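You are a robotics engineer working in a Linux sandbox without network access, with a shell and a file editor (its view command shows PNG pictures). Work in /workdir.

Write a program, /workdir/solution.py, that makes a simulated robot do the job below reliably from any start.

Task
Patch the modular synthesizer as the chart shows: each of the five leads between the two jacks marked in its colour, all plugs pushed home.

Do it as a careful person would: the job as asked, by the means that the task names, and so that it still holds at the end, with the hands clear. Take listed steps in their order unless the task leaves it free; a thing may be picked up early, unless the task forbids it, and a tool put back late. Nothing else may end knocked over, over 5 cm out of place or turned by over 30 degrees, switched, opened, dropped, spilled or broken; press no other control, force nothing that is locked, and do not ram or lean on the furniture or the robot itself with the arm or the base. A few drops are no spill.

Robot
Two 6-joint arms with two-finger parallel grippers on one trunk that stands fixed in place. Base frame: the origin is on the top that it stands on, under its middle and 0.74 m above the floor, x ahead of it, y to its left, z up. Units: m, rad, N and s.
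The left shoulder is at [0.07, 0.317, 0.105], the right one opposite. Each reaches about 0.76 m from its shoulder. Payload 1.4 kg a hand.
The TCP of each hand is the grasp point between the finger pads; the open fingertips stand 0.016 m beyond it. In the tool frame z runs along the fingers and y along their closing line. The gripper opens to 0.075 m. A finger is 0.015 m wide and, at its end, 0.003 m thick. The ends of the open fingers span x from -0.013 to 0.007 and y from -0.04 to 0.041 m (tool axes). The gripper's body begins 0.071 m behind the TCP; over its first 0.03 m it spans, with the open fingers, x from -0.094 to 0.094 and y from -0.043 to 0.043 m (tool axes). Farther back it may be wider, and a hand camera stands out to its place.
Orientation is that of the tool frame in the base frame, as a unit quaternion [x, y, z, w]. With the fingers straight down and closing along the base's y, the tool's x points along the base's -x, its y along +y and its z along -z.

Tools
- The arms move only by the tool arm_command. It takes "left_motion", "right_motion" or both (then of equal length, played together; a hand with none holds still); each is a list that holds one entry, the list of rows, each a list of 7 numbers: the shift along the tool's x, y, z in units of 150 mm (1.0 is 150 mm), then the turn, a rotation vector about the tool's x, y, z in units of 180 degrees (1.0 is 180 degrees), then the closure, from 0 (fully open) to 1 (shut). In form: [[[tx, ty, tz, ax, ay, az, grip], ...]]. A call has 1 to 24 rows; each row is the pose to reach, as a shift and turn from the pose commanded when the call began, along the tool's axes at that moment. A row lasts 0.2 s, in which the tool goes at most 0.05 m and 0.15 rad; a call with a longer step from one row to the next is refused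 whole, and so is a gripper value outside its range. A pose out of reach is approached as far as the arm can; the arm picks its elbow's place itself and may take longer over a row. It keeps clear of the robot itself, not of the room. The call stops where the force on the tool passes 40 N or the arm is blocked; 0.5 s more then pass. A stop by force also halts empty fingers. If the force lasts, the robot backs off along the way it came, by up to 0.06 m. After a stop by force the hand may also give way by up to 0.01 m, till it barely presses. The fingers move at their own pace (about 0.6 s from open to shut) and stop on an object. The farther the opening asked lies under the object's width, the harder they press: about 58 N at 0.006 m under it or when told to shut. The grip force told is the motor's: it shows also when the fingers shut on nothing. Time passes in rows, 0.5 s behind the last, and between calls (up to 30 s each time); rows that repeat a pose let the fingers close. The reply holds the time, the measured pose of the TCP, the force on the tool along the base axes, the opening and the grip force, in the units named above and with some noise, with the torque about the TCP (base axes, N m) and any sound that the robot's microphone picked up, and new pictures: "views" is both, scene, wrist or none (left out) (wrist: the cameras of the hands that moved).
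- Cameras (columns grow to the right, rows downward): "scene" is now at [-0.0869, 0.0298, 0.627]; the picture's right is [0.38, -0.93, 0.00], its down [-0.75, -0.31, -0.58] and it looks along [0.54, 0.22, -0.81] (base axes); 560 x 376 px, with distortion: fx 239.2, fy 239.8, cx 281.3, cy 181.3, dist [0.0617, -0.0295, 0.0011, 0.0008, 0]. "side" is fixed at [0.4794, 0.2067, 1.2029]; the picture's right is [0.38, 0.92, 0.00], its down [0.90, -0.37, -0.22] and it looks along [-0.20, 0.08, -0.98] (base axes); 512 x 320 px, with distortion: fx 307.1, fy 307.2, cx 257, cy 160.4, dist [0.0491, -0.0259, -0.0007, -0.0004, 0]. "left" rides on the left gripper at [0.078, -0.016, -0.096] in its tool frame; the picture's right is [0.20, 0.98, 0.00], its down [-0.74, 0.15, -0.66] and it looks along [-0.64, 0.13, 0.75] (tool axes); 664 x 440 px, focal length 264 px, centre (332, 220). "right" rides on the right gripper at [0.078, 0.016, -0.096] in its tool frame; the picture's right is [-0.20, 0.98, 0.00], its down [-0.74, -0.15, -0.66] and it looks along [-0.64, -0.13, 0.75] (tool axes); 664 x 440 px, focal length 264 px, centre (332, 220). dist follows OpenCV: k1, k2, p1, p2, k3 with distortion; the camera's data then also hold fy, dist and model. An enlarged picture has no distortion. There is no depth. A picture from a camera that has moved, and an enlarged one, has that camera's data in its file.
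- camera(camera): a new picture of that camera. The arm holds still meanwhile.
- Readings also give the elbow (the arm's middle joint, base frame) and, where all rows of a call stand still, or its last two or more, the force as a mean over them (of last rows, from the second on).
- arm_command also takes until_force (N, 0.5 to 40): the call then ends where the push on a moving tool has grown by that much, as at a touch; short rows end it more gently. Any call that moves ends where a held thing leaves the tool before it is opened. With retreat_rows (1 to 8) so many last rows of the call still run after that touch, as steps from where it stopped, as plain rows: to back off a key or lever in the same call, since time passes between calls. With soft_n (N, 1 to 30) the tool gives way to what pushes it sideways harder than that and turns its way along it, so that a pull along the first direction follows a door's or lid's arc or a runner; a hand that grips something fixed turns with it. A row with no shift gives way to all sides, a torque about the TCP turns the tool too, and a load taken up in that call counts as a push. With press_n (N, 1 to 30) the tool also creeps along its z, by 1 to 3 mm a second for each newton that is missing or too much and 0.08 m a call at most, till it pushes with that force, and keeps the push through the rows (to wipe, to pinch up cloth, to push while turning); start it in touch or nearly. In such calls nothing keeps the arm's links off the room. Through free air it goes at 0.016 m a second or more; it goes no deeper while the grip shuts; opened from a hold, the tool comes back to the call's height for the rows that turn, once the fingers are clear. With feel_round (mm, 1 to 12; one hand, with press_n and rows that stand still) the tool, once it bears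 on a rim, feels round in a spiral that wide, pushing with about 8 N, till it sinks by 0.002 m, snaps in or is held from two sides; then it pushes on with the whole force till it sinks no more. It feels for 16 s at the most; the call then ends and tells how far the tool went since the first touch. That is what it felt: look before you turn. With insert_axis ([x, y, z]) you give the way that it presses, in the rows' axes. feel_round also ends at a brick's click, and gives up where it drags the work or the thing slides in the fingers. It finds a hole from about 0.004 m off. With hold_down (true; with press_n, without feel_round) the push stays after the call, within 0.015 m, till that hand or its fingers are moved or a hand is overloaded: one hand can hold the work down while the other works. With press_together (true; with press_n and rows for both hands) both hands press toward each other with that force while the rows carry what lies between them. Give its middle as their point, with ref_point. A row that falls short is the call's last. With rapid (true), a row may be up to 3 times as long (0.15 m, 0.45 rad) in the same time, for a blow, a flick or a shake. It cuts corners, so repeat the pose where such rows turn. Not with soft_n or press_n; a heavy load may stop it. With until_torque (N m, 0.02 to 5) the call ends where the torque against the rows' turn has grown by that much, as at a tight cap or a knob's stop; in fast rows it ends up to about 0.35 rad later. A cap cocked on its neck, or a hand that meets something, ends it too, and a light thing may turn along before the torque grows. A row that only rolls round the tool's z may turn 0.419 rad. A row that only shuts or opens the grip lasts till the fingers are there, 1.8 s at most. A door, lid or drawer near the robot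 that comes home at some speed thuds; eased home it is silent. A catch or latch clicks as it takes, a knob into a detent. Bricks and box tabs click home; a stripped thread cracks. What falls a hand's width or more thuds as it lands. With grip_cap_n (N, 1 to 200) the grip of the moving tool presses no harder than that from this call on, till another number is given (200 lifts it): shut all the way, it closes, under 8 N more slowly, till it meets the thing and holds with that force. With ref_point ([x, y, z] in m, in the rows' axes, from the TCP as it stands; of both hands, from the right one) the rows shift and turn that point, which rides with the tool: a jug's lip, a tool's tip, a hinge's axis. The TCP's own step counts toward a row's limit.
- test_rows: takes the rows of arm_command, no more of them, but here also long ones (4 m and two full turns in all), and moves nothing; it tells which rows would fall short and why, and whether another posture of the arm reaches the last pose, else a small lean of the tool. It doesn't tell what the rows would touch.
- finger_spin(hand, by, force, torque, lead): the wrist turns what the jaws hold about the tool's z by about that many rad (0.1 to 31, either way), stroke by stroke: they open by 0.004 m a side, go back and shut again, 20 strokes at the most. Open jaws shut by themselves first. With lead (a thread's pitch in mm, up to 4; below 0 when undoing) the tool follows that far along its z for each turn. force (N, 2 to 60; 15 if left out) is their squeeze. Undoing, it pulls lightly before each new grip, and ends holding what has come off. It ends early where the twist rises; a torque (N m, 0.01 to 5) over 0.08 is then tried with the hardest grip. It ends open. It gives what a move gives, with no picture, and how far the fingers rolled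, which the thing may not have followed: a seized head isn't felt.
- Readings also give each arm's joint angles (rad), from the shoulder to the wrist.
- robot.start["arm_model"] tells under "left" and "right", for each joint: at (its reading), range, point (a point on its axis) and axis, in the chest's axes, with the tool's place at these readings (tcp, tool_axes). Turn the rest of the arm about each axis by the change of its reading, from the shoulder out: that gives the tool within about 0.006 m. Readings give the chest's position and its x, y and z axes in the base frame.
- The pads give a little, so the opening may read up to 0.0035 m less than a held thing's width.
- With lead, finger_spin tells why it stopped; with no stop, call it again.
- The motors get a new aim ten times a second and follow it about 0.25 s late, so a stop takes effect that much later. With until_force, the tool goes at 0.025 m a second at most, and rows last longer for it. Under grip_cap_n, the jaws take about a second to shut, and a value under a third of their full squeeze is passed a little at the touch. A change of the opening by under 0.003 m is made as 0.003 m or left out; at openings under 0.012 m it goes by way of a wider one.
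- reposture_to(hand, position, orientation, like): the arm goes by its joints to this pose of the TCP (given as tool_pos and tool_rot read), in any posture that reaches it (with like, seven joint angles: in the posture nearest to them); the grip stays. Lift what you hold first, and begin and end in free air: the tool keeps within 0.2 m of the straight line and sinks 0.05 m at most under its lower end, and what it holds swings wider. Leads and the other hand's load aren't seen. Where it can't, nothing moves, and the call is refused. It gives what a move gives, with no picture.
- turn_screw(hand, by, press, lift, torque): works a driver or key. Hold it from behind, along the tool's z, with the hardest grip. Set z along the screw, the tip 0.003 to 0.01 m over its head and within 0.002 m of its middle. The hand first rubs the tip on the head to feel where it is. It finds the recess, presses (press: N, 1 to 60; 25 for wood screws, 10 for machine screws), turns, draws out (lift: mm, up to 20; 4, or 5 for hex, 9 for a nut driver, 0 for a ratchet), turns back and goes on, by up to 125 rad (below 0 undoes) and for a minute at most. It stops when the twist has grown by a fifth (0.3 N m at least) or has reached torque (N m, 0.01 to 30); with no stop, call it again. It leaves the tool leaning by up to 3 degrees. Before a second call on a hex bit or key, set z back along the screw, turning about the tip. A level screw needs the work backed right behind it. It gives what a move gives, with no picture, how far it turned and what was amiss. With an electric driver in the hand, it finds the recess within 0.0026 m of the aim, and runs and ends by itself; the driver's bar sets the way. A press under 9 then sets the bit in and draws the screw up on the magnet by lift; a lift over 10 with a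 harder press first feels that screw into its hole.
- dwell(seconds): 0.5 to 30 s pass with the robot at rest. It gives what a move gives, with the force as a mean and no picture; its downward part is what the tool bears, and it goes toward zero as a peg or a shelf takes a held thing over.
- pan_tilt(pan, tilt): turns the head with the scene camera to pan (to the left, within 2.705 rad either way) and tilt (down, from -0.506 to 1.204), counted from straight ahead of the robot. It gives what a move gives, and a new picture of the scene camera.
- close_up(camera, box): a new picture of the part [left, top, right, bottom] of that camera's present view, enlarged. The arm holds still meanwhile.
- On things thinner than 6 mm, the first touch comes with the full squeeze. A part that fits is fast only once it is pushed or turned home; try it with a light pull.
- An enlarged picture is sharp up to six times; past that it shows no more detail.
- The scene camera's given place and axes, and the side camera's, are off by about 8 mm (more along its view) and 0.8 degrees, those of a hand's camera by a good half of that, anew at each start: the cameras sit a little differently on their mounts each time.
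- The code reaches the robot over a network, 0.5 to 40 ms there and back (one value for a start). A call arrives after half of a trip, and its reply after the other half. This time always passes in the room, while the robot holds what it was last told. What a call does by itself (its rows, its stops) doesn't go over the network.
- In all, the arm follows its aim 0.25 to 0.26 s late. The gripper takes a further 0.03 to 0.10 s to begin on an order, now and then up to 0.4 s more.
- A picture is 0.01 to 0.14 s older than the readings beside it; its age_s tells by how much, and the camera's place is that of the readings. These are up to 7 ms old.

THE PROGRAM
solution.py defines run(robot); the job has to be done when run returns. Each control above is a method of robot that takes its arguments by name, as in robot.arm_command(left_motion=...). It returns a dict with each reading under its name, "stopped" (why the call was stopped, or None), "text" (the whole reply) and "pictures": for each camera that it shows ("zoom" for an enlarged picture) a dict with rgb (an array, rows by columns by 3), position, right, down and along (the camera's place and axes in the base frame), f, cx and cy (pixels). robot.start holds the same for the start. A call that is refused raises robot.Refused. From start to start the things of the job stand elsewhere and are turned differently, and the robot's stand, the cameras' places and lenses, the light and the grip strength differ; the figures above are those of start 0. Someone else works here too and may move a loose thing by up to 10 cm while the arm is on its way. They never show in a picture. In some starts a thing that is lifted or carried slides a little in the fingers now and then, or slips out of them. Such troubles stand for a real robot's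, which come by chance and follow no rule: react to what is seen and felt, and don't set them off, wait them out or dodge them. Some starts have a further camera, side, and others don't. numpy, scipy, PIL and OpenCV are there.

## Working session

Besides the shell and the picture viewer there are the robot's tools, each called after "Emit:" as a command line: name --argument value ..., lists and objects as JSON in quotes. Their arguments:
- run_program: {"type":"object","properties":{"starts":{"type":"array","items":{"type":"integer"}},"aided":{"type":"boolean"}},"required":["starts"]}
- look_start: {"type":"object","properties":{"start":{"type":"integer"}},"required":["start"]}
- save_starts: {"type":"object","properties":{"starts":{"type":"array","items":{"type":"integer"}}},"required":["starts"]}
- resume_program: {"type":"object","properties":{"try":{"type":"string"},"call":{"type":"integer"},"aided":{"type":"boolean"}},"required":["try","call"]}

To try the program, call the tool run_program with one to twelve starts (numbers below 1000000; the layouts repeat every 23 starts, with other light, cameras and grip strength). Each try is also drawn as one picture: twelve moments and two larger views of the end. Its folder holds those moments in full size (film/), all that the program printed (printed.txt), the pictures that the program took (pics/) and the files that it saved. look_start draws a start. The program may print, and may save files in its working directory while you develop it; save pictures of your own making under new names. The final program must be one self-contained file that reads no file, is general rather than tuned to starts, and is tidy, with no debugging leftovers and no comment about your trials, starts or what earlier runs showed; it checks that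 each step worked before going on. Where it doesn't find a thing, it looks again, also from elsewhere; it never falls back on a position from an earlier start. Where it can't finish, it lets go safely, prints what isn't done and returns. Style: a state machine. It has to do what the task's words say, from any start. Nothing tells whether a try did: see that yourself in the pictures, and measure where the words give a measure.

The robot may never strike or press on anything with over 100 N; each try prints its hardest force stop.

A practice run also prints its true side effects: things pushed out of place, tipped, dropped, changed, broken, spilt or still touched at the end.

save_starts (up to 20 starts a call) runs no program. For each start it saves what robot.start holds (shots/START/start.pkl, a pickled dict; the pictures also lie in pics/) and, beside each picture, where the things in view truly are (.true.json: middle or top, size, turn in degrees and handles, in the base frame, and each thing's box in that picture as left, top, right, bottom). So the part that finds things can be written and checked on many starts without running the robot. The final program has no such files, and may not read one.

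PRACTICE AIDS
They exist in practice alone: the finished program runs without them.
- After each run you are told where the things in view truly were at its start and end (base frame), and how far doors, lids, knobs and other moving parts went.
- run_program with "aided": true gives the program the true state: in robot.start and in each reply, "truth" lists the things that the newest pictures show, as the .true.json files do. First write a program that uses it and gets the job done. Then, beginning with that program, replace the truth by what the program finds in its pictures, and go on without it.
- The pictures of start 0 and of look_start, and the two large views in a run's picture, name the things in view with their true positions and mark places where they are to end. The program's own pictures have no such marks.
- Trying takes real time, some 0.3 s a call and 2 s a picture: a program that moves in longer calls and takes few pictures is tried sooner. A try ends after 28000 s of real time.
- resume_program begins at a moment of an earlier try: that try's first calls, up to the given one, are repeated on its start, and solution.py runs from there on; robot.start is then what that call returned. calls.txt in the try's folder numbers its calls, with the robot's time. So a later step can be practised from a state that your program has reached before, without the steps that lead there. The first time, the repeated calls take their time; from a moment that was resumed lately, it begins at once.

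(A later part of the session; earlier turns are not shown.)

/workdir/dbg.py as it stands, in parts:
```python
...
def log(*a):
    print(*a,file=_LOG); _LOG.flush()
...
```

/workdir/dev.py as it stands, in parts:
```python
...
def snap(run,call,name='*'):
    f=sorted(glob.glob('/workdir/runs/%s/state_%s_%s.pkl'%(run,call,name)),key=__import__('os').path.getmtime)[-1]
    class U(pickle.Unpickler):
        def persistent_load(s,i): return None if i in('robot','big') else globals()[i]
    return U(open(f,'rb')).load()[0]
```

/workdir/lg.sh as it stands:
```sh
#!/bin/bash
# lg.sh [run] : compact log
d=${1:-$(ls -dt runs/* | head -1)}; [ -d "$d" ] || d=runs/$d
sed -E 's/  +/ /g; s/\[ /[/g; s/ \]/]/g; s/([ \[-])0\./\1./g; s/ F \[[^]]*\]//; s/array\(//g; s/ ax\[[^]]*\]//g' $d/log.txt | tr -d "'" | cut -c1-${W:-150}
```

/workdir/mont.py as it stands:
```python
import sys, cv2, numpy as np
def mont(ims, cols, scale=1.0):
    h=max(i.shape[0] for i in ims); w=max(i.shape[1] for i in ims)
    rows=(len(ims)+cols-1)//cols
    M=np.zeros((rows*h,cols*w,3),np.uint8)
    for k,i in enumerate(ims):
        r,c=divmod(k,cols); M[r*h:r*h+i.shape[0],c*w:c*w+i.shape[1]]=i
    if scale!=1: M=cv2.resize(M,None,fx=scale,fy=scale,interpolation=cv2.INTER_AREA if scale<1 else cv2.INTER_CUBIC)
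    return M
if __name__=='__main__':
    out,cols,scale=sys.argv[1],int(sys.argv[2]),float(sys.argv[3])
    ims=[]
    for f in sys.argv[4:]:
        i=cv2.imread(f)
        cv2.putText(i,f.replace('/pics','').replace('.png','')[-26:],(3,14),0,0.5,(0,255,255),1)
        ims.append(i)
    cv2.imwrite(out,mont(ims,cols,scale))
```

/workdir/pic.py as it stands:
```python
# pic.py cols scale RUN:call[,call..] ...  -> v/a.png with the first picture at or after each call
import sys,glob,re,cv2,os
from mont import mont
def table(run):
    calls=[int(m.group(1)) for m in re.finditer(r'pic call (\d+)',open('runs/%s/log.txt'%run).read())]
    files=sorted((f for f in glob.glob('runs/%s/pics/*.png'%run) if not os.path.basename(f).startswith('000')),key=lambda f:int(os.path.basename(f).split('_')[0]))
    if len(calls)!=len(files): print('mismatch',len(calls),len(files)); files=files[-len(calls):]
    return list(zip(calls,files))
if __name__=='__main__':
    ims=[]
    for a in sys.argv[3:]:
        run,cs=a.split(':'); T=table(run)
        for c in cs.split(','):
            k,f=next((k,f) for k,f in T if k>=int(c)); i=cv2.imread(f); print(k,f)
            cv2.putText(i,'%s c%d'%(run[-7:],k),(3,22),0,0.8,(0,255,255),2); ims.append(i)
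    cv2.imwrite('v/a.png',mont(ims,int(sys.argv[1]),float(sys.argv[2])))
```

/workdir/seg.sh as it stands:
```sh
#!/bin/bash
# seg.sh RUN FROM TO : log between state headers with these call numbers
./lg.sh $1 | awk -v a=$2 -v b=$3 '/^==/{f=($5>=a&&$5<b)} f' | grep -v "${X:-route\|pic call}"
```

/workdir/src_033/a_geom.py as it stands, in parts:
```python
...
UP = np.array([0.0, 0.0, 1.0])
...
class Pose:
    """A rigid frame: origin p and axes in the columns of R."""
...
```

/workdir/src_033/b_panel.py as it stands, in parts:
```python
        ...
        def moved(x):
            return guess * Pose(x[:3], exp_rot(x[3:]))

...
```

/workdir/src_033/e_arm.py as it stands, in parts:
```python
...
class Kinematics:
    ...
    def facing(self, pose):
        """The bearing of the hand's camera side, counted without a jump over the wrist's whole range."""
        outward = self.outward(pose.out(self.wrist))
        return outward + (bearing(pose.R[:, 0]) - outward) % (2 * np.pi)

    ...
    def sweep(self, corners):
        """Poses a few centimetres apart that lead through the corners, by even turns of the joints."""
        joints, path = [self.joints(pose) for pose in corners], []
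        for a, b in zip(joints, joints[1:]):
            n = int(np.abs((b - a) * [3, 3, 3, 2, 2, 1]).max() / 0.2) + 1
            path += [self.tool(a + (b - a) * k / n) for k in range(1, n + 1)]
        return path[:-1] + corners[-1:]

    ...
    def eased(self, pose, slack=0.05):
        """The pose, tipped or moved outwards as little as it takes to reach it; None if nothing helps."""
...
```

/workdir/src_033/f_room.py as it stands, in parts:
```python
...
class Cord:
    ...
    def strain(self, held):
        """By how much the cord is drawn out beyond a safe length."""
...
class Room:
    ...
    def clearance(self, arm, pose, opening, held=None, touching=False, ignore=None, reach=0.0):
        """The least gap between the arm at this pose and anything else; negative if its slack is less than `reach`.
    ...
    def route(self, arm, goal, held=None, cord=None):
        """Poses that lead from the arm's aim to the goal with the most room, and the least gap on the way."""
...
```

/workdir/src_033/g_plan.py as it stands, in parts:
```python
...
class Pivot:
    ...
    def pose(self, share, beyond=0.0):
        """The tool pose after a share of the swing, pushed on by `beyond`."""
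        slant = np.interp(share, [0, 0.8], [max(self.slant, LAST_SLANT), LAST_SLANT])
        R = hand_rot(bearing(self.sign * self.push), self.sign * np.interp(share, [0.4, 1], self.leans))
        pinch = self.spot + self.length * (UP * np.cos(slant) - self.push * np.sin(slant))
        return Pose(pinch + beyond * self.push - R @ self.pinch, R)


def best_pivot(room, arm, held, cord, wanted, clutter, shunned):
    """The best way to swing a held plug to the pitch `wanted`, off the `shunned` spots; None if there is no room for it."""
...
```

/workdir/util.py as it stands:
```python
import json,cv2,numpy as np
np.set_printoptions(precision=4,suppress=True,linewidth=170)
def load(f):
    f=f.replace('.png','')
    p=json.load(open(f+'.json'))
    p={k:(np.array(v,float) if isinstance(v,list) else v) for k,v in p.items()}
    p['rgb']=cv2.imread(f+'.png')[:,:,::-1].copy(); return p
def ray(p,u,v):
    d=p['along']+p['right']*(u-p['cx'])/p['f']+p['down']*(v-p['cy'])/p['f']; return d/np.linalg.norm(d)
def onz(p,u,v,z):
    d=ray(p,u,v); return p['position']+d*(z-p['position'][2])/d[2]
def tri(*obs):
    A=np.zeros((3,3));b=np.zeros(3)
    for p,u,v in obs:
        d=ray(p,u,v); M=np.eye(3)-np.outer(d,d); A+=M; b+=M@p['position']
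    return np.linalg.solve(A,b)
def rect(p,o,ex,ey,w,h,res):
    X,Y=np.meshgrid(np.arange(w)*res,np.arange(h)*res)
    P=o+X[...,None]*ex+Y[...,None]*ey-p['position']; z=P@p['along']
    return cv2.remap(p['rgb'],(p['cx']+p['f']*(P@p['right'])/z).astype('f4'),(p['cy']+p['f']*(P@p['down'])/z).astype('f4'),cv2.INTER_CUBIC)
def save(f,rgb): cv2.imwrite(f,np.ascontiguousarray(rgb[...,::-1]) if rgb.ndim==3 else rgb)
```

```bash
cd /workdir && X="route\|pic call" W=120 ./seg.sh 033_start14 1045 1230 | grep -v "standing\|^ panel" | awk '/^== insp/{k=1} /^== choose_lead/{k=0} !k' | sed 's/ o \..*//; s/ t[0-9.]\+//' | awk '/^==|HITCH/{print; next} /err/{split($0,a,"err"); n=split(a[2],b," "); s=0; for(i=1;i<=n;i++){gsub(/[\[\]]/,"",b[i]); s+=b[i]*b[i]}; if(s>60) print}' | head -60;  python3 pic.py 3 0.75 033_start14:1048,1074,1100,1138,1170,1225
```

```text
== shed green call 1045
 l T p [.253 .182 .096] z [.03 .04 -1.] f92 err [-.4 1.7 -10.9]
 l T p [.253 .208 .106] z [.03 .15 -.99] f93 err [.1 2.4 -11.3]
 l T p [.252 .232 .119] z [.04 .26 -.97] f93 err [.2 1. -11.5]
 l T p [.252 .253 .133] z [.05 .36 -.93] f94 err [1.4 -.9 -11.6]
== lift_clear green call 1049
 l T p [.253 .254 .154] z [.17 .27 -.95] f95 err [1.9 -.1 -11.1]
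 l T p [.253 .254 .174] z [.24 .22 -.95] f97 err [2.3 .3 -10.9]
 l T p [.254 .248 .186] z [.3 .14 -.94] f97 err [3.7 -6.1 -19.1]
 l T p [.252 .256 .137] z [.06 .36 -.93] f93 err [1.4 1.9 -7.7]
HITCH SNAG
== shed green call 1054
 l T p [.249 .248 .129] z [.02 .28 -.96] f94 err [1.1 2.5 -8.2]
 l T p [.247 .237 .121] z [.01 .17 -.99] f95 err [1.5 2.1 -9.6]
 l T p [.245 .227 .118] z [-.01 .06 -1.] f95 err [-.1 2.7 -9.1]
 l T p [.246 .216 .114] z [-.01 -.05 -1.] f96 err [.9 3.6 -10.]
 l T p [.247 .205 .115] z [-.01 -.16 -.99] f96 err [.7 4.6 -9.]
 l T p [.25 .192 .117] z [-.01 -.26 -.96] f96 err [1. 4.1 -9.4]
 l T p [.252 .18 .121] z [-. -.37 -.93] f96 err [.9 3.1 -10.]
 l T p [.254 .169 .127] z [.02 -.46 -.89] f95 err [. 3.7 -9.6]
 l T p [.257 .157 .134] z [.02 -.56 -.83] f94 err [.2 2.9 -10.8]
== lift_clear green call 1063
 l T p [.259 .157 .153] z [.03 -.56 -.83] f94 err [1.6 2.7 -11.6]
 l T p [.259 .156 .134] z [.03 -.56 -.83] f94 err [1.6 2.4 -10.8]
HITCH SNAG
== shed green call 1066
 l T p [.256 .164 .132] z [.02 -.49 -.87] f108 err [1.5 1.5 -10.6]
 l T p [.254 .171 .131] z [-. -.39 -.92] f120 err [2. 1.2 -10.5]
 l T p [.252 .176 .132] z [-.02 -.3 -.95] f131 err [1.5 .8 -10.2]
 l T p [.251 .179 .134] z [-.05 -.21 -.98] f142 err [-.1 -.4 -9.]
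 l T p [.249 .18 .135] z [-.09 -.13 -.99] f152 err [-3.1 -2.4 -8.7]
 l T p [.248 .179 .137] z [-.12 -.03 -.99] f163 err [-6.8 -4.9 -8.1]
== lift_clear green call 1072
 l T p [.255 .184 .153] z [-.06 -.02 -1.] f163 err [-.3 -.1 -11.8]
 l T p [.257 .184 .174] z [.04 -.07 -1.] f163 err [1.6 .4 -10.7]
 l T p [.257 .185 .194] z [.14 -.1 -.98] f164 err [2.2 .8 -11.4]
== choose_lead green call 1076
== choose_lead green call 1104
== search blue call 1104
== approach blue call 1105
== close_in blue call 1108
== take blue call 1112
== lay_down blue call 1116
== approach blue call 1133
 l T p [.294 .438 .262] z [.38 .24 -.89] f-152 err [.6 2. -7.5]
 l T p [.302 .422 .262] z [.39 .22 -.9] f-155 err [.9 1.4 -8.3]
 l T p [.31 .406 .261] z [.4 .19 -.9] f-160 err [.6 1.2 -8.9]
 l T p [.315 .389 .262] z [.41 .16 -.9] f-164 err [-.4 1.5 -8.2]
 l T p [.32 .373 .262] z [.42 .13 -.9] f-167 err [-.1 2. -8.1]
 l T p [.326 .354 .261] z [.43 .1 -.9] f-171 err [1. .9 -8.8]
 l T p [.329 .338 .26] z [.44 .07 -.9] f-175 err [1.1 2. -9.5]
 l T p [.331 .32 .26] z [.44 .04 -.9] f-179 err [1.4 2.3 -9.5]
 l T p [.331 .304 .26] z [.45 .01 -.89] f176 err [.6 3.3 -10.]
 l T p [.33 .284 .259] z [.45 -.01 -.89] f172 err [.9 1.9 -11.1]
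 l T p [.329 .266 .26] z [.45 -.05 -.89] f168 err [1.2 1.6 -10.1]
 l T p [.327 .25 .26] z [.45 -.08 -.89] f164 err [1.8 2.3 -10.]
 l T p [.323 .232 .26] z [.44 -.11 -.89] f160 err [2.2 1.8 -10.5]
 l T p [.318 .215 .26] z [.43 -.14 -.89] f156 err [2.5 2. -10.1]
 l T p [.312 .197 .26] z [.42 -.16 -.89] f152 err [2.6 1.1 -10.4]
 l T p [.305 .182 .26] z [.41 -.19 -.89] f148 err [3.3 1.8 -10.5]
1054 runs/033_start14/pics/1114_zoom.png
1076 runs/033_start14/pics/1136_zoom.png
1104 runs/033_start14/pics/1165_zoom.png
1172 runs/033_start14/pics/1234_zoom.png
1172 runs/033_start14/pics/1234_zoom.png
1227 runs/033_start14/pics/1290_zoom.png
```

View /workdir/v/a.png

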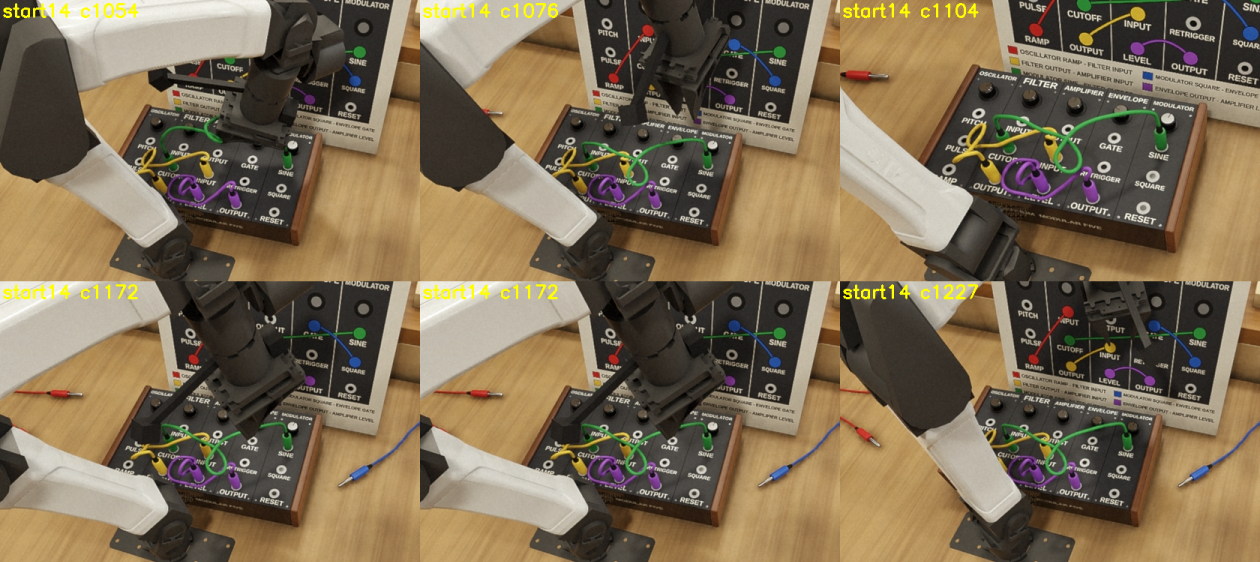

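```bash
cd /workdir && X="route\|pic call" W=190 ./seg.sh 033_start14 1018 1046 | grep -v "^ panel\|^ tip" | cut -c1-190; X="route\|pic call" W=120 ./seg.sh 033_start14 1200 1270 | grep -v "standing\|^ panel" | sed 's/ o \..*//; s/ t[0-9.]\+//' | grep -n -B3 -A3 "settle" | head -30; grep -n "^102[0-9]\|^103[0-9]" runs/033_start14/calls.txt | cut -c1-200 | head -20
```

```text
== align green call 1018 t1022
 l t1023.5 p [.256 .145 .15] z [. -.06 -1.] f91 err [1.3 3.6 -11.6] o .0113 59.3
 l t1024.2 p [.258 .143 .148] z [.01 -.07 -1.] f91 err [1.7 2.1 -10.9] o .0113 59.1
 l t1024.9 p [.257 .144 .145] z [.01 -.07 -1.] f91 err [1.4 1.8 -10.8] o .0113 58.8
 l t1025.8 p [.257 .146 .144] z [.01 -.07 -1.] f91 err [1.3 2.1 -10.7] o .0113 58.8
== enter green call 1024 t1026
 l t1027.7 p [.256 .145 .128] z [.02 -.07 -1.] f91 err [.4 1.7 -9.6] o .0113 58.9
 l t1029.8 p [.256 .145 .118] z [.02 -.08 -1.] f91 err [4.5 4.8 8.8] o .0113 59.0
 l t1031.0 p [.256 .146 .118] z [.02 -.08 -1.] f91 err [.6 2.9 -.5] o .0113 59.4
== check green call 1028 t1031
 l t1032.0 p [.257 .146 .11] z [.01 -.06 -1.] f91 err [.8 2.5 -9.2] o .0263 .1
 standing (4, 0) rise .0112 s0.99
== regrip green call 1030 t1032
 l t1033.4 p [.256 .156 .109] z [.02 -.07 -1.] f91 err [1. 2.2 -11.4] o .0263 .1
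 l t1034.1 p [.255 .156 .111] z [.03 -.06 -1.] f91 err [.5 2.9 -11.9] o .0263 .1
 l t1035.5 p [.256 .157 .111] z [.03 -.07 -1.] f91 err [.9 3.4 -11.8] o .0126 59.1
== press green call 1034 t1036
 l t1037.0 p [.255 .156 .11] z [.02 -.07 -1.] f92 err [7. 2.3 5.9] o .0126 59.6
 l t1038.1 p [.254 .156 .109] z [.03 -.07 -1.] f92 err [6.6 1.9 15.3] o .0126 58.8
 l t1039.3 p [.254 .157 .108] z [.03 -.07 -1.] f91 err [10.2 1.2 20.9] o .0126 58.4
 l t1040.4 p [.254 .156 .098] z [.01 -.07 -1.] f92 err [14.7 -.8 19.8] o .0126 59.0 heard: snap
 l t1041.5 p [.253 .157 .095] z [.01 -.06 -1.] f92 err [14.5 -.1 26.2] o .0126 58.9
 l t1043.8 p [.254 .156 .1] z [.03 -.08 -1.] f92 err [.5 2.4 .7] o .0126 59.1
== check green call 1040 t1044
 l t1044.8 p [.253 .158 .091] z [.02 -.07 -1.] f92 err [-1. 3.7 -7.6] o .0256 .1
 standing (4, 0) rise -.0008 s0.94
== withdraw green call 1042 t1045
== lift_clear green call 1042 t1045
 l T t1045.8 p [.253 .157 .106] z [.02 -.06 -1.] f92 err [-.4 2.8 -12.5] o .0256 .1
 l T t1046.7 p [.254 .157 .09] z [.02 -.07 -1.] f92 err [-.1 2.8 -9.3] o .0256 .0
HITCH SNAG
== shed green call 1045 t1047
 l T t1047.5 p [.253 .182 .096] z [.03 .04 -1.] f92 err [-.4 1.7 -10.9] o .0256 .1
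 l T t1048.2 p [.253 .208 .106] z [.03 .15 -.99] f93 err [.1 2.4 -11.3] o .0256 .3
 l T t1048.9 p [.252 .232 .119] z [.04 .26 -.97] f93 err [.2 1. -11.5] o .0256 .2
 l T t1049.7 p [.252 .253 .133] z [.05 .36 -.93] f94 err [1.4 -.9 -11.6] o .0256 .1
23-== shed blue call 1219
24- l T p [.341 .184 .13] z [.3 .15 -.94] f-142 err [1.6 2.4 -11.6]
25- l T p [.347 .189 .134] z [.36 .19 -.91] f-153 err [.7 4.5 -11.2]
26: settle
27-HITCH SNAG
28-== shed blue call 1222
29-== lift_clear blue call 1222
1020:1020 1024.2 s arm_command
1021:1021 1024.9 s arm_command
1022:1022 1024.9 s camera
1023:1023 1025.8 s arm_command
1024:1024 1025.8 s camera
1025:1025 1027.7 s arm_command
1026:1026 1029.8 s arm_command
1027:1027 1031.0 s arm_command
1028:1028 1031.0 s camera
1029:1029 1032.0 s arm_command
1030:1030 1032.1 s camera
1031:1031 1032.5 s test_rows
1032:1032 1033.4 s arm_command
1033:1033 1034.1 s arm_command
1034:1034 1035.5 s arm_command
1035:1035 1037.0 s arm_command
1036:1036 1038.1 s arm_command
1037:1037 1039.3 s arm_command
1038:1038 1040.4 s arm_command
1039:1039 1041.5 s arm_command
```

```bash
cd /workdir && X="route\|pic call" W=190 ./seg.sh 033_start14 777 1018 | grep "^ l\|^==\|settle\|HITCH" | sed 's/ z \[[^]]*\]//' | awk '/^==|settle|HITCH/{print $0; next} {c++; split($0,a,"err"); split(a[2],b,"]"); n=split(b[1],e," "); z=e[n]; if((z<-4.5)!=(pz<-4.5) || length(b[2])>16) print prev "\n" $0; pz=z; prev=$0}' | cut -c1-170 | tail -42
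```

```text
 l t941.2 p [.199 .341 .111] f125 err [2.9 6.6 4.3] o .0122 59.0
 l t942.3 p [.198 .341 .106] f125 err [2.8 6.4 7.] o .0122 59.2
 l t943.3 p [.198 .341 .1] f125 err [3. 6.6 6.4] o .0122 59.2 heard: snap
== check green call 935 t947
 l t946.7 p [.198 .342 .1] f125 err [1.5 2.2 .3] o .0122 59.1
 l t947.7 p [.198 .343 .095] f125 err [1.5 2.8 -4.8] o .0263 .0
== withdraw green call 937 t948
== lift_clear green call 937 t948
== choose_lead green call 943 t952
== search green call 943 t952
 l T t951.9 p [.197 .342 .192] f124 err [.7 1.9 -8.4] o .0263 .1
 lookout [.28 .51 .] [.27 .49 .14]
 lookout [.28 .51 .] [.27 .49 .14]
 l T t952.8 p [.201 .342 .214] f122 err [1.7 2.3 -8.9] o .0263 .0
 l T t961.2 p [.271 .497 .128] f105 err [-2.2 2.1 -6.7] o .0263 .0
 loose [green [.2606 .4622 .0068] dir9 pitch93 s0.70]
== approach green call 954 t961
 loose [green [.2606 .4622 .0068] dir9 pitch93 s0.70]
 l T t963.6 p [.271 .497 .128] f105 err [-2.2 2.1 -6.9] o .0333 .0
 l T t974.5 p [.237 .492 .072] f-163 err [-.5 2.9 -5.3] o .0333 .0
 loose [green [.2567 .4587 .0046] dir6 pitch99 s0.96]
== close_in green call 969 t974
 loose [green [.2567 .4587 .0046] dir6 pitch99 s0.96]
 l t976.2 p [.244 .475 .032] f-173 err [-1.9 2.3 -5.6] o .0333 .2
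 l t976.2 p [.244 .475 .032] f-173 err [-1.9 2.3 -5.6] o .0333 .2
 loose [green [.259 .4569 .0055] dir5 pitch99 s0.96]
 loose [green [.259 .4569 .0055] dir5 pitch99 s0.96]
 l t977.5 p [.245 .473 .032] f-173 err [-2.7 2.9 -5.7] o .0333 .0
== take green call 973 t978
 l t978.2 p [.248 .472 .036] f-174 err [-3.1 3.8 -7.7] o .0333 .1
 l t979.5 p [.254 .472 .021] f-174 err [-.8 14. .8] o .0331 .2
 l t981.6 p [.254 .468 .019] f-174 err [-1. 10.2 -1.2] o .0122 58.2
 l T t982.3 p [.247 .474 .032] f-174 err [-1.4 3.3 -6.4] o .0122 59.0
== choose_jack green call 978 t983
== turn_plug green call 979 t983
 l t992.6 p [.26 .5 .067] f115 err [-1.6 2.8 -7.5] o .0131 6.5
 l t994.0 p [.269 .484 .072] f115 err [-3.2 8.7 -2.2] o .0131 6.2
 l t994.0 p [.269 .484 .072] f115 err [-3.2 8.7 -2.2] o .0131 6.2
 l t995.6 p [.27 .479 .078] f115 err [-3. 6.6 -7.3] o .013 5.4
== turn_plug green call 1000 t1005
== carry green call 1000 t1005
== take_aim green call 1016 t1022
```

```bash
cd /workdir && cat > t34.py <<'E'
import re,glob,sys,numpy as np
for f in sorted(sum([glob.glob('runs/%s*/log.txt'%r) for r in sys.argv[1:]],[])):
    out=[];E=[];ev=''
    for l in open(f):
        if l.startswith('=='):
            st=l.split()[1]; call=l.split()[4]
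            if st=='choose_lead' and E: out.append('%s:%s%s'%(call,np.median(E,0).round().astype(int).tolist(),ev)); E=[]; ev=''
        if 'settle' in l: ev+='s'
        if 'HITCH' in l: ev+='H'
        m=re.match(r'\s+l T .* err \[([^\]]*)\]',l)
        if m: E.append([float(x) for x in m.group(1).split()])
    print(f[5:-8],' '.join(out).replace(', ',','))
E
python3 t34.py 033; X="route\|pic call" W=190 ./seg.sh 033_start14 845 935 | grep "^ l \|^==\|settle\|HITCH" | sed 's/ z \[[^]]*\]//' | cut -c1-150 | sed -n '1,200p' | awk 'NR%2==0 || /==|heard|OOR|stop/' | head -60
```

```text
033_start10 4:[1,-2,0] 84:[0,0,-1] 166:[0,-1,0] 297:[0,0,-1] 396:[-1,-1,0] 501:[-1,-1,-1] 648:[0,0,-1] 774:[-1,0,-1]H 801:[0,-1,-1] 922:[-1,1,-1] 1124:[-1,0,-1] 1226:[-2,-1,0] 1365:[-1,-1,1] 1398:[-1,-1,1] 1412:[-2,-3,0]
033_start13 4:[1,0,0] 107:[0,0,-1] 189:[-1,0,0] 247:[-1,0,0]H 269:[0,-1,1] 371:[0,0,0] 502:[1,0,0]ss 532:[-1,0,-1] 700:[0,0,0] 867:[0,0,0] 959:[-1,1,0] 1120:[0,0,1] 1233:[0,0,1] 1290:[1,-1,0]H 1294:[1,-1,0] 1403:[1,0,0] 1418:[0,-1,-1]
033_start14 4:[0,-1,1] 103:[0,0,-1] 192:[1,0,0] 327:[1,0,-2] 496:[0,0,-1]sssss 555:[0,0,0] 627:[0,0,0]sssss 712:[-1,0,0]H 736:[1,0,-8] 777:[2,1,-6] 943:[-1,2,-8] 1076:[0,2,-9]HHH 1104:[1,1,-10] 1172:[2,2,-10]H 1204:[0,1,-9] 1227:[1,2,-10]HHsH 1244:[-1,0,0] 1345:[0,0,-1] 1455:[0,0,-1] 1555:[0,0,-1] 1713:[0,0,0]ssss 1726:[0,0,0]H 1733:[-1,0,-1] 1750:[0,0,0]H 1757:[-1,-1,-1] 1774:[-1,0,-1]H 1781:[0,0,-1] 1798:[0,1,0]H 1805:[-1,0,-2] 1879:[0,1,0]sssss 1920:[0,0,-1]HH 1933:[-1,-1,-1] 1997:[0,0,0]H 2012:[0,0,-2] 2032:[0,0,0] 2039:[0,0,-1]
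033_start19 5:[1,-1,0] 98:[0,0,-1] 127:[0,0,-1]H 137:[0,-1,-1] 232:[0,-1,0] 361:[-1,0,-1] 473:[-1,-1,0] 573:[-1,-1,-2] 700:[-1,-1,-2] 800:[-2,-1,-1] 1020:[-1,0,-1] 1106:[-2,-1,0] 1210:[-1,0,0] 1223:[-2,-1,-1]
033_start4 4:[0,-2,1] 85:[0,0,0] 197:[0,0,-1] 309:[0,0,-1] 427:[0,0,-2] 532:[0,0,0] 643:[0,0,0] 734:[0,0,-2] 862:[0,1,-1]H 890:[0,-1,-1] 975:[0,0,-1]H 1000:[0,-2,0] 1044:[0,0,-1]H 1053:[0,-2,0] 1176:[0,0,-1] 1281:[0,-1,-1] 1356:[1,-1,-1]H 1360:[2,-2,0] 1455:[2,-2,0]H 1460:[1,-2,-1] 1565:[0,-1,0] 1581:[0,-2,0]
033_start8 4:[1,-2,0] 82:[-1,-1,0] 189:[0,0,-1] 268:[-1,0,0]H 283:[-1,-1,0] 407:[-1,0,0] 550:[0,0,0] 650:[0,-1,-1] 747:[1,-1,-1] 845:[0,0,-1] 977:[1,0,-1] 1103:[1,0,-2] 1227:[1,-1,-2] 1240:[1,-1,-3]
== turn_plug green call 845 t860
== lay_down green call 845 t860
 l T t862.0 p [.31 .44 .131] f-91 err [1. 3.9 -8.5] o .0124 59.0
 l T t863.6 p [.317 .458 .136] f-80 err [1. 2.4 -6.8] o .0124 58.9
 l t867.1 p [.325 .526 .018] f-46 err [-1.5 2.1 -2.8] o .0124 59.2
 l t869.1 p [.326 .526 .078] f-46 err [-1.2 2.3 -8.] o .0335 .0
== approach green call 853 t869
 l T t872.3 p [.309 .504 .136] f-90 err [-.6 2.3 -6.4] o .0335 .0
 l T t874.2 p [.298 .502 .128] f-112 err [-.7 3. -5.3] o .0335 .0
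 l T t876.1 p [.29 .505 .117] f-133 err [-1.5 2.6 -5.8] o .0335 .1
 l T t877.9 p [.286 .513 .107] f-156 err [-1.4 2.2 -4.3] o .0335 .1
 l T t879.9 p [.288 .524 .096] f-177 err [-1.3 3.1 -3.8] o .0335 .1
== close_in green call 864 t882
 l t885.5 p [.326 .537 .031] f133 err [-2.9 3.7 -6.5] o .0335 .1
== take green call 868 t886
 l t888.4 p [.334 .53 .017] f132 err [-3.5 6.3 .8] o .0335 .1
 l t889.8 p [.334 .53 .017] f132 err [-3.5 6.1 1.] o .0333 .0
 l T t892.1 p [.32 .545 .07] f133 err [-1.2 2.6 -9.1] o .0124 59.1
== choose_jack green call 874 t892
== turn_plug green call 875 t892
 l T t894.8 p [.297 .526 .066] f126 err [-2.7 2.5 -8.] o .0124 59.2
 l T t896.3 p [.283 .516 .064] f122 err [-1.7 2.6 -7.4] o .0124 59.0
 l T t897.7 p [.268 .507 .062] f117 err [-1.4 2.5 -7.6] o .0124 59.2
 l t899.7 p [.26 .503 .063] f115 err [-1.8 2.7 -6.6] o .0131 6.7
 l t902.7 p [.271 .484 .073] f115 err [-2.3 8.4 -7.5] o .0131 5.2
 l t905.6 p [.277 .474 .085] f115 err [-2.4 11.1 -5.3] o .0133 4.6
 l t907.9 p [.28 .472 .084] f115 err [-.4 9.8 -6.1] o .0131 4.8
 l t910.7 p [.289 .458 .084] f115 err [1.4 13. -6.5] o .0133 4.9
 l t913.1 p [.268 .482 .083] f115 err [-4.4 4.4 -7.4] o .0122 59.3
== turn_plug green call 897 t913
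== carry green call 897 t913
 l T t915.6 p [.28 .49 .141] f112 err [-2.3 2.6 -7.6] o .0122 59.7
 l T t917.5 p [.271 .48 .262] f108 err [-1.6 1.8 -8.2] o .0122 58.8
 l T t919.7 p [.249 .385 .267] f113 err [1. . -9.2] o .0122 58.1
 l T t921.8 p [.211 .333 .264] f117 err [2.1 .3 -6.5] o .0122 58.8
 l T t923.2 p [.215 .334 .222] f120 err [2.1 1. -7.5] o .0122 59.0
 l T t924.7 p [.209 .334 .184] f123 err [.8 .8 -7.5] o .0122 58.9
== take_aim green call 910 t926
== align green call 912 t926
 l t927.3 p [.203 .338 .14] f124 err [.2 2.7 -7.4] o .0122 58.5
 l t928.8 p [.202 .338 .135] f124 err [.8 2.4 -7.2] o .0122 58.7
 l t930.6 p [.203 .336 .134] f124 err [.1 2.6 -8.4] o .0122 58.9
== enter green call 920 t931
 l t932.6 p [.203 .336 .121] f124 err [-.2 2.2 -4.4] o .0122 59.0
 l t935.2 p [.202 .337 .114] f125 err [-.8 2.9 .1] o .0122 59.3
== check green call 924 t935
 l t936.4 p [.202 .336 .11] f125 err [-.5 2.5 -4.] o .0263 .2
== regrip green call 926 t936
 l t937.8 p [.2 .342 .11] f124 err [1.3 1.7 -7.4] o .0263 .1
 l t939.9 p [.198 .342 .114] f125 err [1.5 1. -7.] o .0124 59.8
== press green call 930 t940
 l t941.2 p [.199 .341 .111] f125 err [2.9 6.6 4.3] o .0122 59.0
 l t943.3 p [.198 .341 .1] f125 err [3. 6.6 6.4] o .0122 59.2 heard: snap
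 l t946.7 p [.198 .342 .1] f125 err [1.5 2.2 .3] o .0122 59.1
```

```bash
cd /workdir && X="route\|pic call" W=220 ./seg.sh 033_start14 703 736 | grep -v standing | cut -c1-200 | head -34; grep -c "" runs/033_start14/calls.txt; grep "^71[0-9] " runs/033_start14/calls.txt | head -10
```

```text
== check purple call 703 t730
 l t731.0 p [.153 .28 .104] z [-.07 .03 -1.] f-166 err [-1.9 4.7 .8] o .0259 .0
 panel [.1969 .277 .0647] [1.8 .6 -1.9] 6
 cords []
== regrip purple call 705 t731
HITCH too many tries to press the plug home
== recover purple call 705 t731
 l t732.2 p [.152 .282 .104] z [-.07 .04 -1.] f-165 err [-2.8 6.8 1.2] o .0326 .1
== lift_clear purple call 706 t732
 l T t733.0 p [.152 .278 .114] z [-.08 .03 -1.] f-165 err [-2.8 2.8 -9.2] o .0329 .0
 l T t733.9 p [.156 .277 .135] z [.12 . -.99] f-165 err [1.6 1.5 -7.9] o .0329 .0
 l T t734.8 p [.156 .276 .154] z [.28 -.01 -.96] f-165 err [1.6 1. -9.2] o .0329 .0
 l T t735.8 p [.156 .276 .174] z [.42 -.03 -.91] f-164 err [1.3 1.1 -9.] o .0329 .1
 l T t736.5 p [.157 .276 .195] z [.51 -.03 -.86] f-163 err [2.4 1.2 -8.1] o .0329 .1
== choose_lead purple call 712 t736
== inspect purple call 712 t736
 r T t737.3 p [.272 -.356 .219] z [.33 -.09 -.94] f164 err [-.7 .8 -1.2] o .0331 .1
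 l T t738.4 p [.161 .275 .212] z [.57 -.04 -.82] f-162 err [2.1 -.1 -7.8] o .0329 .0
 l T t739.2 p [.164 .274 .227] z [.62 -.05 -.79] f-161 err [2.1 -.1 -8.8] o .0329 .1
 l T t739.9 p [.166 .274 .244] z [.67 -.05 -.74] f-160 err [2. -.3 -8.9] o .0329 .2
 l T t740.6 p [.166 .274 .261] z [.71 -.06 -.7] f-158 err [1.7 .1 -8.8] o .0329 .0
 l T t741.5 p [.177 .28 .263] z [.71 -.02 -.71] f-156 err [1.6 -.9 -9.1] o .0329 .1
 l T t742.5 p [.188 .29 .266] z [.69 .03 -.72] f-154 err [2.3 .3 -8.2] o .0329 .0
 l T t743.2 p [.196 .298 .267] z [.67 .07 -.73] f-152 err [.6 -.9 -9.1] o .0329 .0
 l T t743.9 p [.205 .309 .268] z [.65 .11 -.75] f-149 err [.5 -.8 -9.7] o .0329 .2
 l T t744.7 p [.213 .322 .27] z [.63 .15 -.76] f-147 err [.6 -. -8.7] o .0329 .1
 l T t745.4 p [.222 .335 .271] z [.6 .19 -.78] f-145 err [1. -.3 -7.6] o .0329 .1
 l T t746.1 p [.228 .349 .272] z [.57 .22 -.79] f-142 err [.9 -.7 -6.8] o .0329 .1
 l T t747.0 p [.234 .365 .27] z [.54 .25 -.8] f-139 err [1.4 -.5 -7.7] o .0329 .1
 l T t747.8 p [.239 .382 .269] z [.51 .29 -.81] f-137 err [1.2 -.1 -7.6] o .0329 .0
 l T t748.5 p [.242 .4 .266] z [.48 .3 -.83] f-135 err [1. .2 -8.4] o .0329 .1
 l T t749.2 p [.244 .417 .265] z [.44 .33 -.83] f-132 err [1.2 -.5 -7.5] o .0329 .0
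 l T t750.0 p [.244 .437 .261] z [.4 .35 -.85] f-129 err [1.6 .6 -8.] o .0329 .1
 l T t750.7 p [.242 .456 .258] z [.37 .36 -.86] f-126 err [1.1 .6 -7.4] o .0329 .0
2041
710 735.8 s arm_command
711 736.5 s arm_command
712 736.5 s close_up
713 737.3 s arm_command
714 738.4 s arm_command
715 739.2 s arm_command
716 739.9 s arm_command
717 740.6 s arm_command
718 741.5 s arm_command
719 742.5 s arm_command
```

```bash
cd /workdir && for a in "4 952 960" "4 1023 1031" "4 1338 1345" "10 757 762" "19 111 119"; do set -- $a; echo "#### $a"; X="pic call" W=150 ./seg.sh 033_start$1 $2 $3 | sed 's/ t[0-9.]\+//; s/ o \..*//' | awk '/^== reco/{exit} {print}' | tail -7; done; python3 pic.py 3 0.75 033_start4:951,974,1022,1337 033_start10:756 033_start19:110
```

```text
#### 4 952 960
 route 15 gap -.020 top .08
 l T p [.222 .039 .074] z [-.08 .27 -.96] f8 err [-.4 -.1 -1.5]
 l T p [.217 .053 .073] z [-.12 .26 -.96] f21 err [-.4 -.2 -1.6]
 l T p [.214 .059 .071] z [-.13 .21 -.97] f33 err [2.9 -7.9 -2.4]
 l T p [.213 .056 .07] z [-.13 .14 -.98] f44 err [11.6 -22.2 -2.4]
 l T p [.22 .042 .075] z [-.1 .27 -.96] f10 err [-3. 2.8 -1.]
HITCH SNAG
#### 4 1023 1031
 route 29 gap .015 top .27
 l T p [.199 -.001 .099] z [-.39 -.05 -.92] f17 err [.2 -.3 -2.9]
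 l T p [.202 -.006 .126] z [-.35 -.13 -.93] f14 err [.1 -1.2 -3.1]
 l T p [.2 -.004 .151] z [-.33 -.19 -.93] f13 err [-2.4 3.2 -5.4]
 l T p [.195 .003 .174] z [-.32 -.23 -.92] f14 err [-8.1 10.1 -10.5]
 l T p [.198 -. .105] z [-.39 -.06 -.92] f17 err [-1. .5 2.3]
HITCH SNAG
#### 4 1338 1345
== carry red call 1338
 route 16 gap .020 top .21
 l T p [.278 .431 .115] z [.12 -.22 -.97] f103 err [1.2 -1.7 -1.2]
 l T p [.278 .432 .143] z [.18 -.18 -.97] f102 err [-.3 -1.5 -4.4]
 l T p [.268 .431 .154] z [.16 -.16 -.97] f101 err [-8.8 -2.1 -24.8]
 l T p [.272 .429 .087] z [.07 -.25 -.96] f104 err [.5 -.4 1.4]
HITCH SNAG
#### 10 757 762
 stance (3, 0) r0.221 pitch9 .20 92
 stance (3, 0) r0.221 pitch7 .20 92
== carry blue call 757
 route 17 gap .024 top .27
 l T p [.249 .036 .108] z [.02 .04 -1.] f93 err [3.5 -2.2 -15.1]
 l T p [.242 .04 .096] z [-.01 .09 -1.] f94 err [.7 -4.4 .2]
HITCH SNAG
#### 19 111 119
 l T p [.129 -.025 .103] z [-.12 -.08 -.99] f54 err [-1.3 .3 -2.5]
 l T p [.117 .028 .091] z [-.18 -.04 -.98] f93 err [-.5 -. -2.3]
 l T p [.099 .062 .083] z [-.25 -.02 -.97] f131 err [1.1 -.3 -2.2]
 l T p [.084 .078 .076] z [-.31 -.04 -.95] f170 err [1.4 -3.3 1.6]
 l T p [.085 .074 .076] z [-.32 -.09 -.94] f-176 err [4.6 -12. 6.1]
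 l T p [.092 .071 .082] z [-.27 -.03 -.96] f144 err [.1 .7 .6]
HITCH SNAG
952 runs/033_start4/pics/1008_zoom.png
975 runs/033_start4/pics/1032_zoom.png
1023 runs/033_start4/pics/1081_zoom.png
1338 runs/033_start4/pics/1401_zoom.png
757 runs/033_start10/pics/810_zoom.png
111 runs/033_start19/pics/132_zoom.png
```

View /workdir/v/a.png

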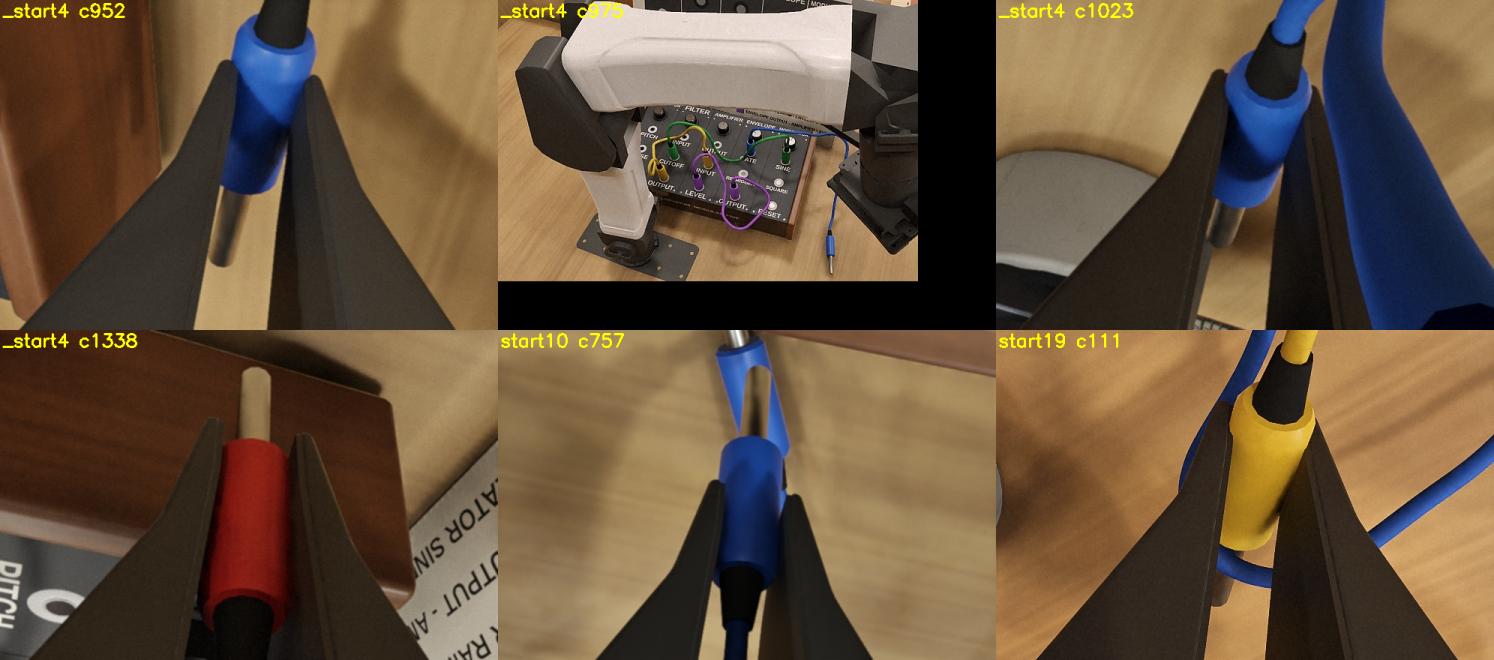

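```bash
cd /workdir && X="pic call\| T t" W=170 ./seg.sh 033_start4 833 840 | head -8; X="pic call\| T t" W=170 ./seg.sh 033_start4 951 954 | head -6; cat > t35.py <<'E'
exec(open('dev.py').read())
j=snap('033_start4',952,'turn_plug'); room,arm=j.room,j.left
pv=best_pivot(room,arm,j.held,j.cord,0.12,j.clutter,j.shunned_spots); goal=pv.pose(0,-0.022)
print(arm.aim.p,np.degrees(arm.kin.facing(arm.aim)),goal.p,np.degrees(arm.kin.facing(goal)),np.degrees(j.cord.winding),j.cord.end,j.cord.strain(j.held))
path,g=room.route(arm,goal,j.held,j.cord); c=j.cord
for p in path: c=c.moved(p); print(p.p.round(3),'%.3f %.3f st %.3f w%d'%(room.clearance(arm,p,0,j.held),room.clearance(arm,p,0),c.strain(j.held),np.degrees(c.winding)))
for h in (0.11,0.16):
  path=arm.kin.sweep([arm.aim,arm.kin.eased(Pose(arm.aim.p*[1,1,0]+h*UP,arm.aim.R)),arm.kin.eased(Pose(goal.p*[1,1,0]+h*UP,goal.R)),goal]); c=j.cord; o=[]
  for p in path: c=c.moved(p); o.append('%.0f/%.0f'%(1e3*room.clearance(arm,p,0,j.held),1e3*c.strain(j.held)))
  print(h,*o)
E
python3 t35.py; for a in "19 361 402" "19 800 899"; do set -- $a; X="pic call\| T t\|route" W=170 ./seg.sh 033_start$1 $2 $3 | head -32; done
```

```text
== take_aim blue call 833 t797
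 held blue [.0114 -.0019 -.0168] dir-179 pitch-9 s0.66 tip [.0039 -.002 .0301]
 panel [.201 .239 .0633] [-.1 4.4 6.1] 3
== turn_plug blue call 837 t801
 stance (4, 1) r0.240 pitch-9 inf False
 stance (4, 1) r0.240 pitch7 .69 31
 pivot None
HITCH no room to turn the plug
== choose_jack blue call 951 t917
 held blue [-.0032 -.0004 .0177] dir-179 pitch-82 s0.93 tip [-.0503 -.0007 .0237]
== turn_plug blue call 952 t917
 pivot ([.15 , .091, .032]), push, 5, slant, 52, [-30., 21.]), L0.050, strain .000 w149)
 route 15 gap -.020 top .08
HITCH SNAG
[0.2255 0.0239 0.0769] -3.136755666319668 [0.0961 0.0854 0.0782] 185.99601918172192 -89.22878215437989 [0.2553 0.1752 0.111 ] 0
[0.223 0.039 0.076] 0.015 0.018 st 0.000 w-74
[0.218 0.053 0.074] -0.001 0.002 st 0.000 w-58
[0.211 0.066 0.073] -0.012 -0.009 st 0.000 w-40
[0.202 0.079 0.073] -0.019 -0.012 st 0.000 w-21
[0.191 0.089 0.072] -0.020 -0.013 st 0.000 w-1
[0.18  0.097 0.072] -0.020 -0.014 st 0.000 w18
[0.167 0.104 0.072] -0.017 -0.014 st 0.000 w37
[0.155 0.108 0.072] -0.006 -0.006 st 0.000 w54
[0.142 0.109 0.073] -0.003 -0.003 st 0.000 w70
[0.131 0.109 0.074] 0.003 0.003 st 0.000 w85
[0.12  0.107 0.075] 0.009 0.011 st 0.000 w98
[0.112 0.103 0.076] 0.011 0.011 st 0.000 w111
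[0.104 0.098 0.077] 0.012 0.012 st 0.000 w124
[0.099 0.092 0.078] 0.014 0.014 st 0.000 w136
[0.096 0.085 0.078] 0.017 0.017 st 0.000 w149
0.11 26/0 32/0 26/0 15/0 11/0 10/0 8/0 6/0 2/0 2/0 4/0 6/0 9/0 12/0 15/0 18/0 22/0 22/0 17/0
0.16 29/0 39/0 54/0 71/0 67/0 55/0 45/0 45/0 54/0 45/0 36/0 37/0 47/0 50/0 49/0 49/0 49/0 50/0 51/0 26/0 19/0 17/0
== choose_lead purple call 361 t385
== search purple call 361 t385
 loose [purple [.2277 .0263 .0442] dir5 pitch155 s0.45]
 grip (left, True, .051, [10.0, 10.0], purple [.2277 .0263 .0442] dir5 pitch155 s0.45, [.14, .01, -.99]), 93)
== approach purple call 362 t385
 loose []
== search purple call 371 t395
 loose [purple [.2307 .0297 .0376] dir-29 pitch144 s0.74]
 grip (left, True, .051, [9.0, 2.0], purple [.2307 .0297 .0376] dir-29 pitch144 s0.74, [-.18, .21, -.96]), 130)
== approach purple call 372 t395
 loose []
== search purple call 382 t406
 loose [purple [.2301 .0301 .0363] dir-29 pitch142 s0.79]
 grip (left, True, .051, [10.0, 10.0], purple [.2301 .0301 .0363] dir-29 pitch142 s0.79, [.17, .34, -.92]), 111)
== approach purple call 383 t406
 loose [purple [.2184 .0099 .037] dir-33 pitch142 s0.86]
 panel [.1868 .1932 .066] [. . 5.5] 1
 grip (left, True, .051, [10.0, 10.0], purple [.2184 .0099 .037] dir-33 pitch142 s0.86, [-.08, .18, -.98]), 159)
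== approach purple call 389 t416
 loose [purple [.2239 .0088 .0387] dir-33 pitch142 s0.90]
 panel [.1906 .1923 .0544] [-4.6 .8 6.1] 5
 drift [-9. -8. 3.]
 grip (left, True, .051, [5.0, 5.0], purple [.2239 .0088 .0387] dir-33 pitch142 s0.90, [-.08, .18, -.98]), 159)
== close_in purple call 394 t421
 l t424.3 p [.22 . .071] z [-.07 .18 -.98] f159 err [-2.6 -5.6 .9] o .0245 .0
 loose [purple [.2236 .0118 .0383] dir-32 pitch142 s0.92]
 l t426.7 p [.221 .004 .068] z [-.08 .18 -.98] f159 err [-1.2 -4.5 -1.5] o .0245 .1
 l t427.5 p [.222 .009 .07] z [-.08 .18 -.98] f159 err [-.7 -4.3 -1.] o .0245 .0
== take purple call 398 t428
 l t428.6 p [.222 .011 .05] z [-.07 .15 -.99] f159 err [.7 -6.2 .6] o .0243 .0
 l t429.9 p [.221 .014 .049] z [-.07 .17 -.98] f159 err [-.2 -2.5 -.8] o .0122 60.0
== choose_jack purple call 401 t431
== choose_lead blue call 800 t795
== search blue call 800 t795
 loose []
 grip False
 lookout [.29 -.03 .] [.28 -.03 .14]
 loose []
 grip False
 lookout [.29 -.03 .] [.25 -.02 .21]
 loose []
 grip False
 lookout [.28 -.03 .] [.2 -.04 .12]
 loose []
 grip False
 lookout [.36 -.19 .] [.37 -.23 .14]
 loose []
 grip False
 lookout [.12 -.09 .] [.15 -.13 .14]
 loose []
 grip False
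 lookout [.23 .43 .] [.21 .44 .14]
 loose []
 grip False
 lookout [.07 .46 .] [.05 .47 .14]
 loose []
 grip False
 lookout [.3 .55 .] [.3 .54 .14]
 loose []
 grip False
 lookout [.35 .69 .] [.34 .68 .14]
 loose []
 grip False
 loose [blue [.2813 .2368 .0801] dir-33 pitch108 s0.79]
```

```bash
cd /workdir && for a in "4 1420 1449" "8 248 264" "13 216 243" "13 1263 1286"; do set -- $a; echo "#### $a"; X="pic call\|route" W=190 ./seg.sh 033_start$1 $2 $3 | sed 's/ t[0-9.]\+//; s/ z \[[^]]*\]//' | awk '/^== reco/{exit} / T /{if($0~/o \.01[0-9]* 5/) next} {print}' | tail -12 | cut -c1-150; done
```

```text
#### 4 1420 1449
 l p [.236 .408 .078] f113 err [1. -2.4 -.3] o .0039 6.1
 l p [.237 .404 .079] f113 err [-1.4 1.7 .4] o .0039 6.5
 l p [.238 .4 .081] f113 err [-3.2 6.1 2.5] o .0039 6.5
 wall 30.7 slant 53
 l p [.243 .392 .088] f113 err [. 2.1 .8] o .0039 6.7
 l p [.246 .385 .091] f113 err [.1 -.2 -1.1] o .0039 5.6
 l p [.248 .381 .095] f113 err [.4 .2 -.9] o .0039 6.5
 l p [.25 .379 .096] f113 err [1.4 .1 -.1] o .0039 6.2
 l p [.249 .38 .096] f113 err [1.3 -.2 -.1] o .0039 6.4
 l p [.249 .38 .096] f113 err [1.4 -.2 .1] o .0018 58.2
 l p [.237 .402 .096] f113 err [-.9 -.4 -.2] o .0018 57.5
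HITCH the plug has left the fingers
#### 8 248 264
 l T p [.236 .159 .22] f89 err [-.7 -2.2 .6] o .0047 41.9
 l T p [.23 .177 .221] f91 err [-.8 -.3 .5] o .0047 41.8
 l T p [.223 .191 .221] f92 err [-.2 -.4 .8] o .0047 42.0
 l T p [.216 .205 .218] f92 err [-.1 -.2 -.9] o .0047 41.9
 l T p [.208 .219 .218] f94 err [.2 .5 .6] o .0047 41.9
 l T p [.2 .23 .215] f94 err [.1 .6 .6] o .0047 41.7
 l T p [.192 .24 .212] f96 err [1. -.2 .6] o .0047 41.2
 l T p [.182 .25 .207] f96 err [-. -.1 .1] o .0047 41.6
 l T p [.172 .26 .203] f97 err [-.6 .5 1.3] o .0047 42.3
 l p [.164 .266 .162] f100 err [-.5 1. 2.3] o .0047 41.7
== take_aim purple call 263
HITCH the plug has left the fingers
#### 13 216 243
== turn_plug purple call 216
 pivot ([.25 , .099, .031]), push, 84, slant, 76, [-30., 8.]), L0.054, strain .000 w-80)
 l p [.243 .034 .062] f84 err [-1. . .2] o .0123 6.3
 l p [.246 .056 .063] f84 err [-.7 -2.8 1.7] o .0123 6.1
 held purple [-.017 .0024 .0372] dir0 pitch142 s0.41 tip [.0121 .002 -.0004]
 l p [.246 .058 .066] f84 err [-1.1 -9.7 4.4] o .0123 6.5
 wall 1.1 slant 76
 l p [.246 .067 .082] f84 err [-1.3 -3.8 .7] o .0119 3.7
 l p [.248 .079 .093] f84 err [-.2 .5 .2] o .0112 .0
 l p [.248 .081 .094] f84 err [. . .] o .0 6.1
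 l p [.245 .059 .094] f84 err [-.9 2.8 -.1] o .0 5.6
HITCH the plug has left the fingers
#### 13 1263 1286
 l p [.287 .496 .068] f112 err [.9 -1.7 -.4] o .0123 6.5
 l p [.295 .48 .069] f112 err [-.6 5. 1.1] o .0123 6.0
 held red [-.0016 -.0001 .0186] dir179 pitch-77 s0.86 tip [-.048 .0001 .0288]
 l p [.299 .471 .069] f112 err [.9 4.2 1.3] o .0128 4.4
 held red [-.0001 .0007 .0209] dir173 pitch-62 s0.83 tip [-.0421 .0055 .0425]
 wall -1.6 slant 52
 l p [.301 .46 .088] f111 err [. 1.4 -1.6] o .0125 3.8
 l p [.304 .454 .094] f111 err [.5 -.2 -1.4] o .0125 3.3
 l p [.306 .45 .098] f112 err [1.2 -.2 -.5] o .0123 2.2
 l p [.306 .447 .1] f112 err [.1 .2 .] o .0 .1
 l p [.297 .47 .1] f111 err [.2 -.4 -.2] o .0 .1
HITCH the plug has left the fingers
```

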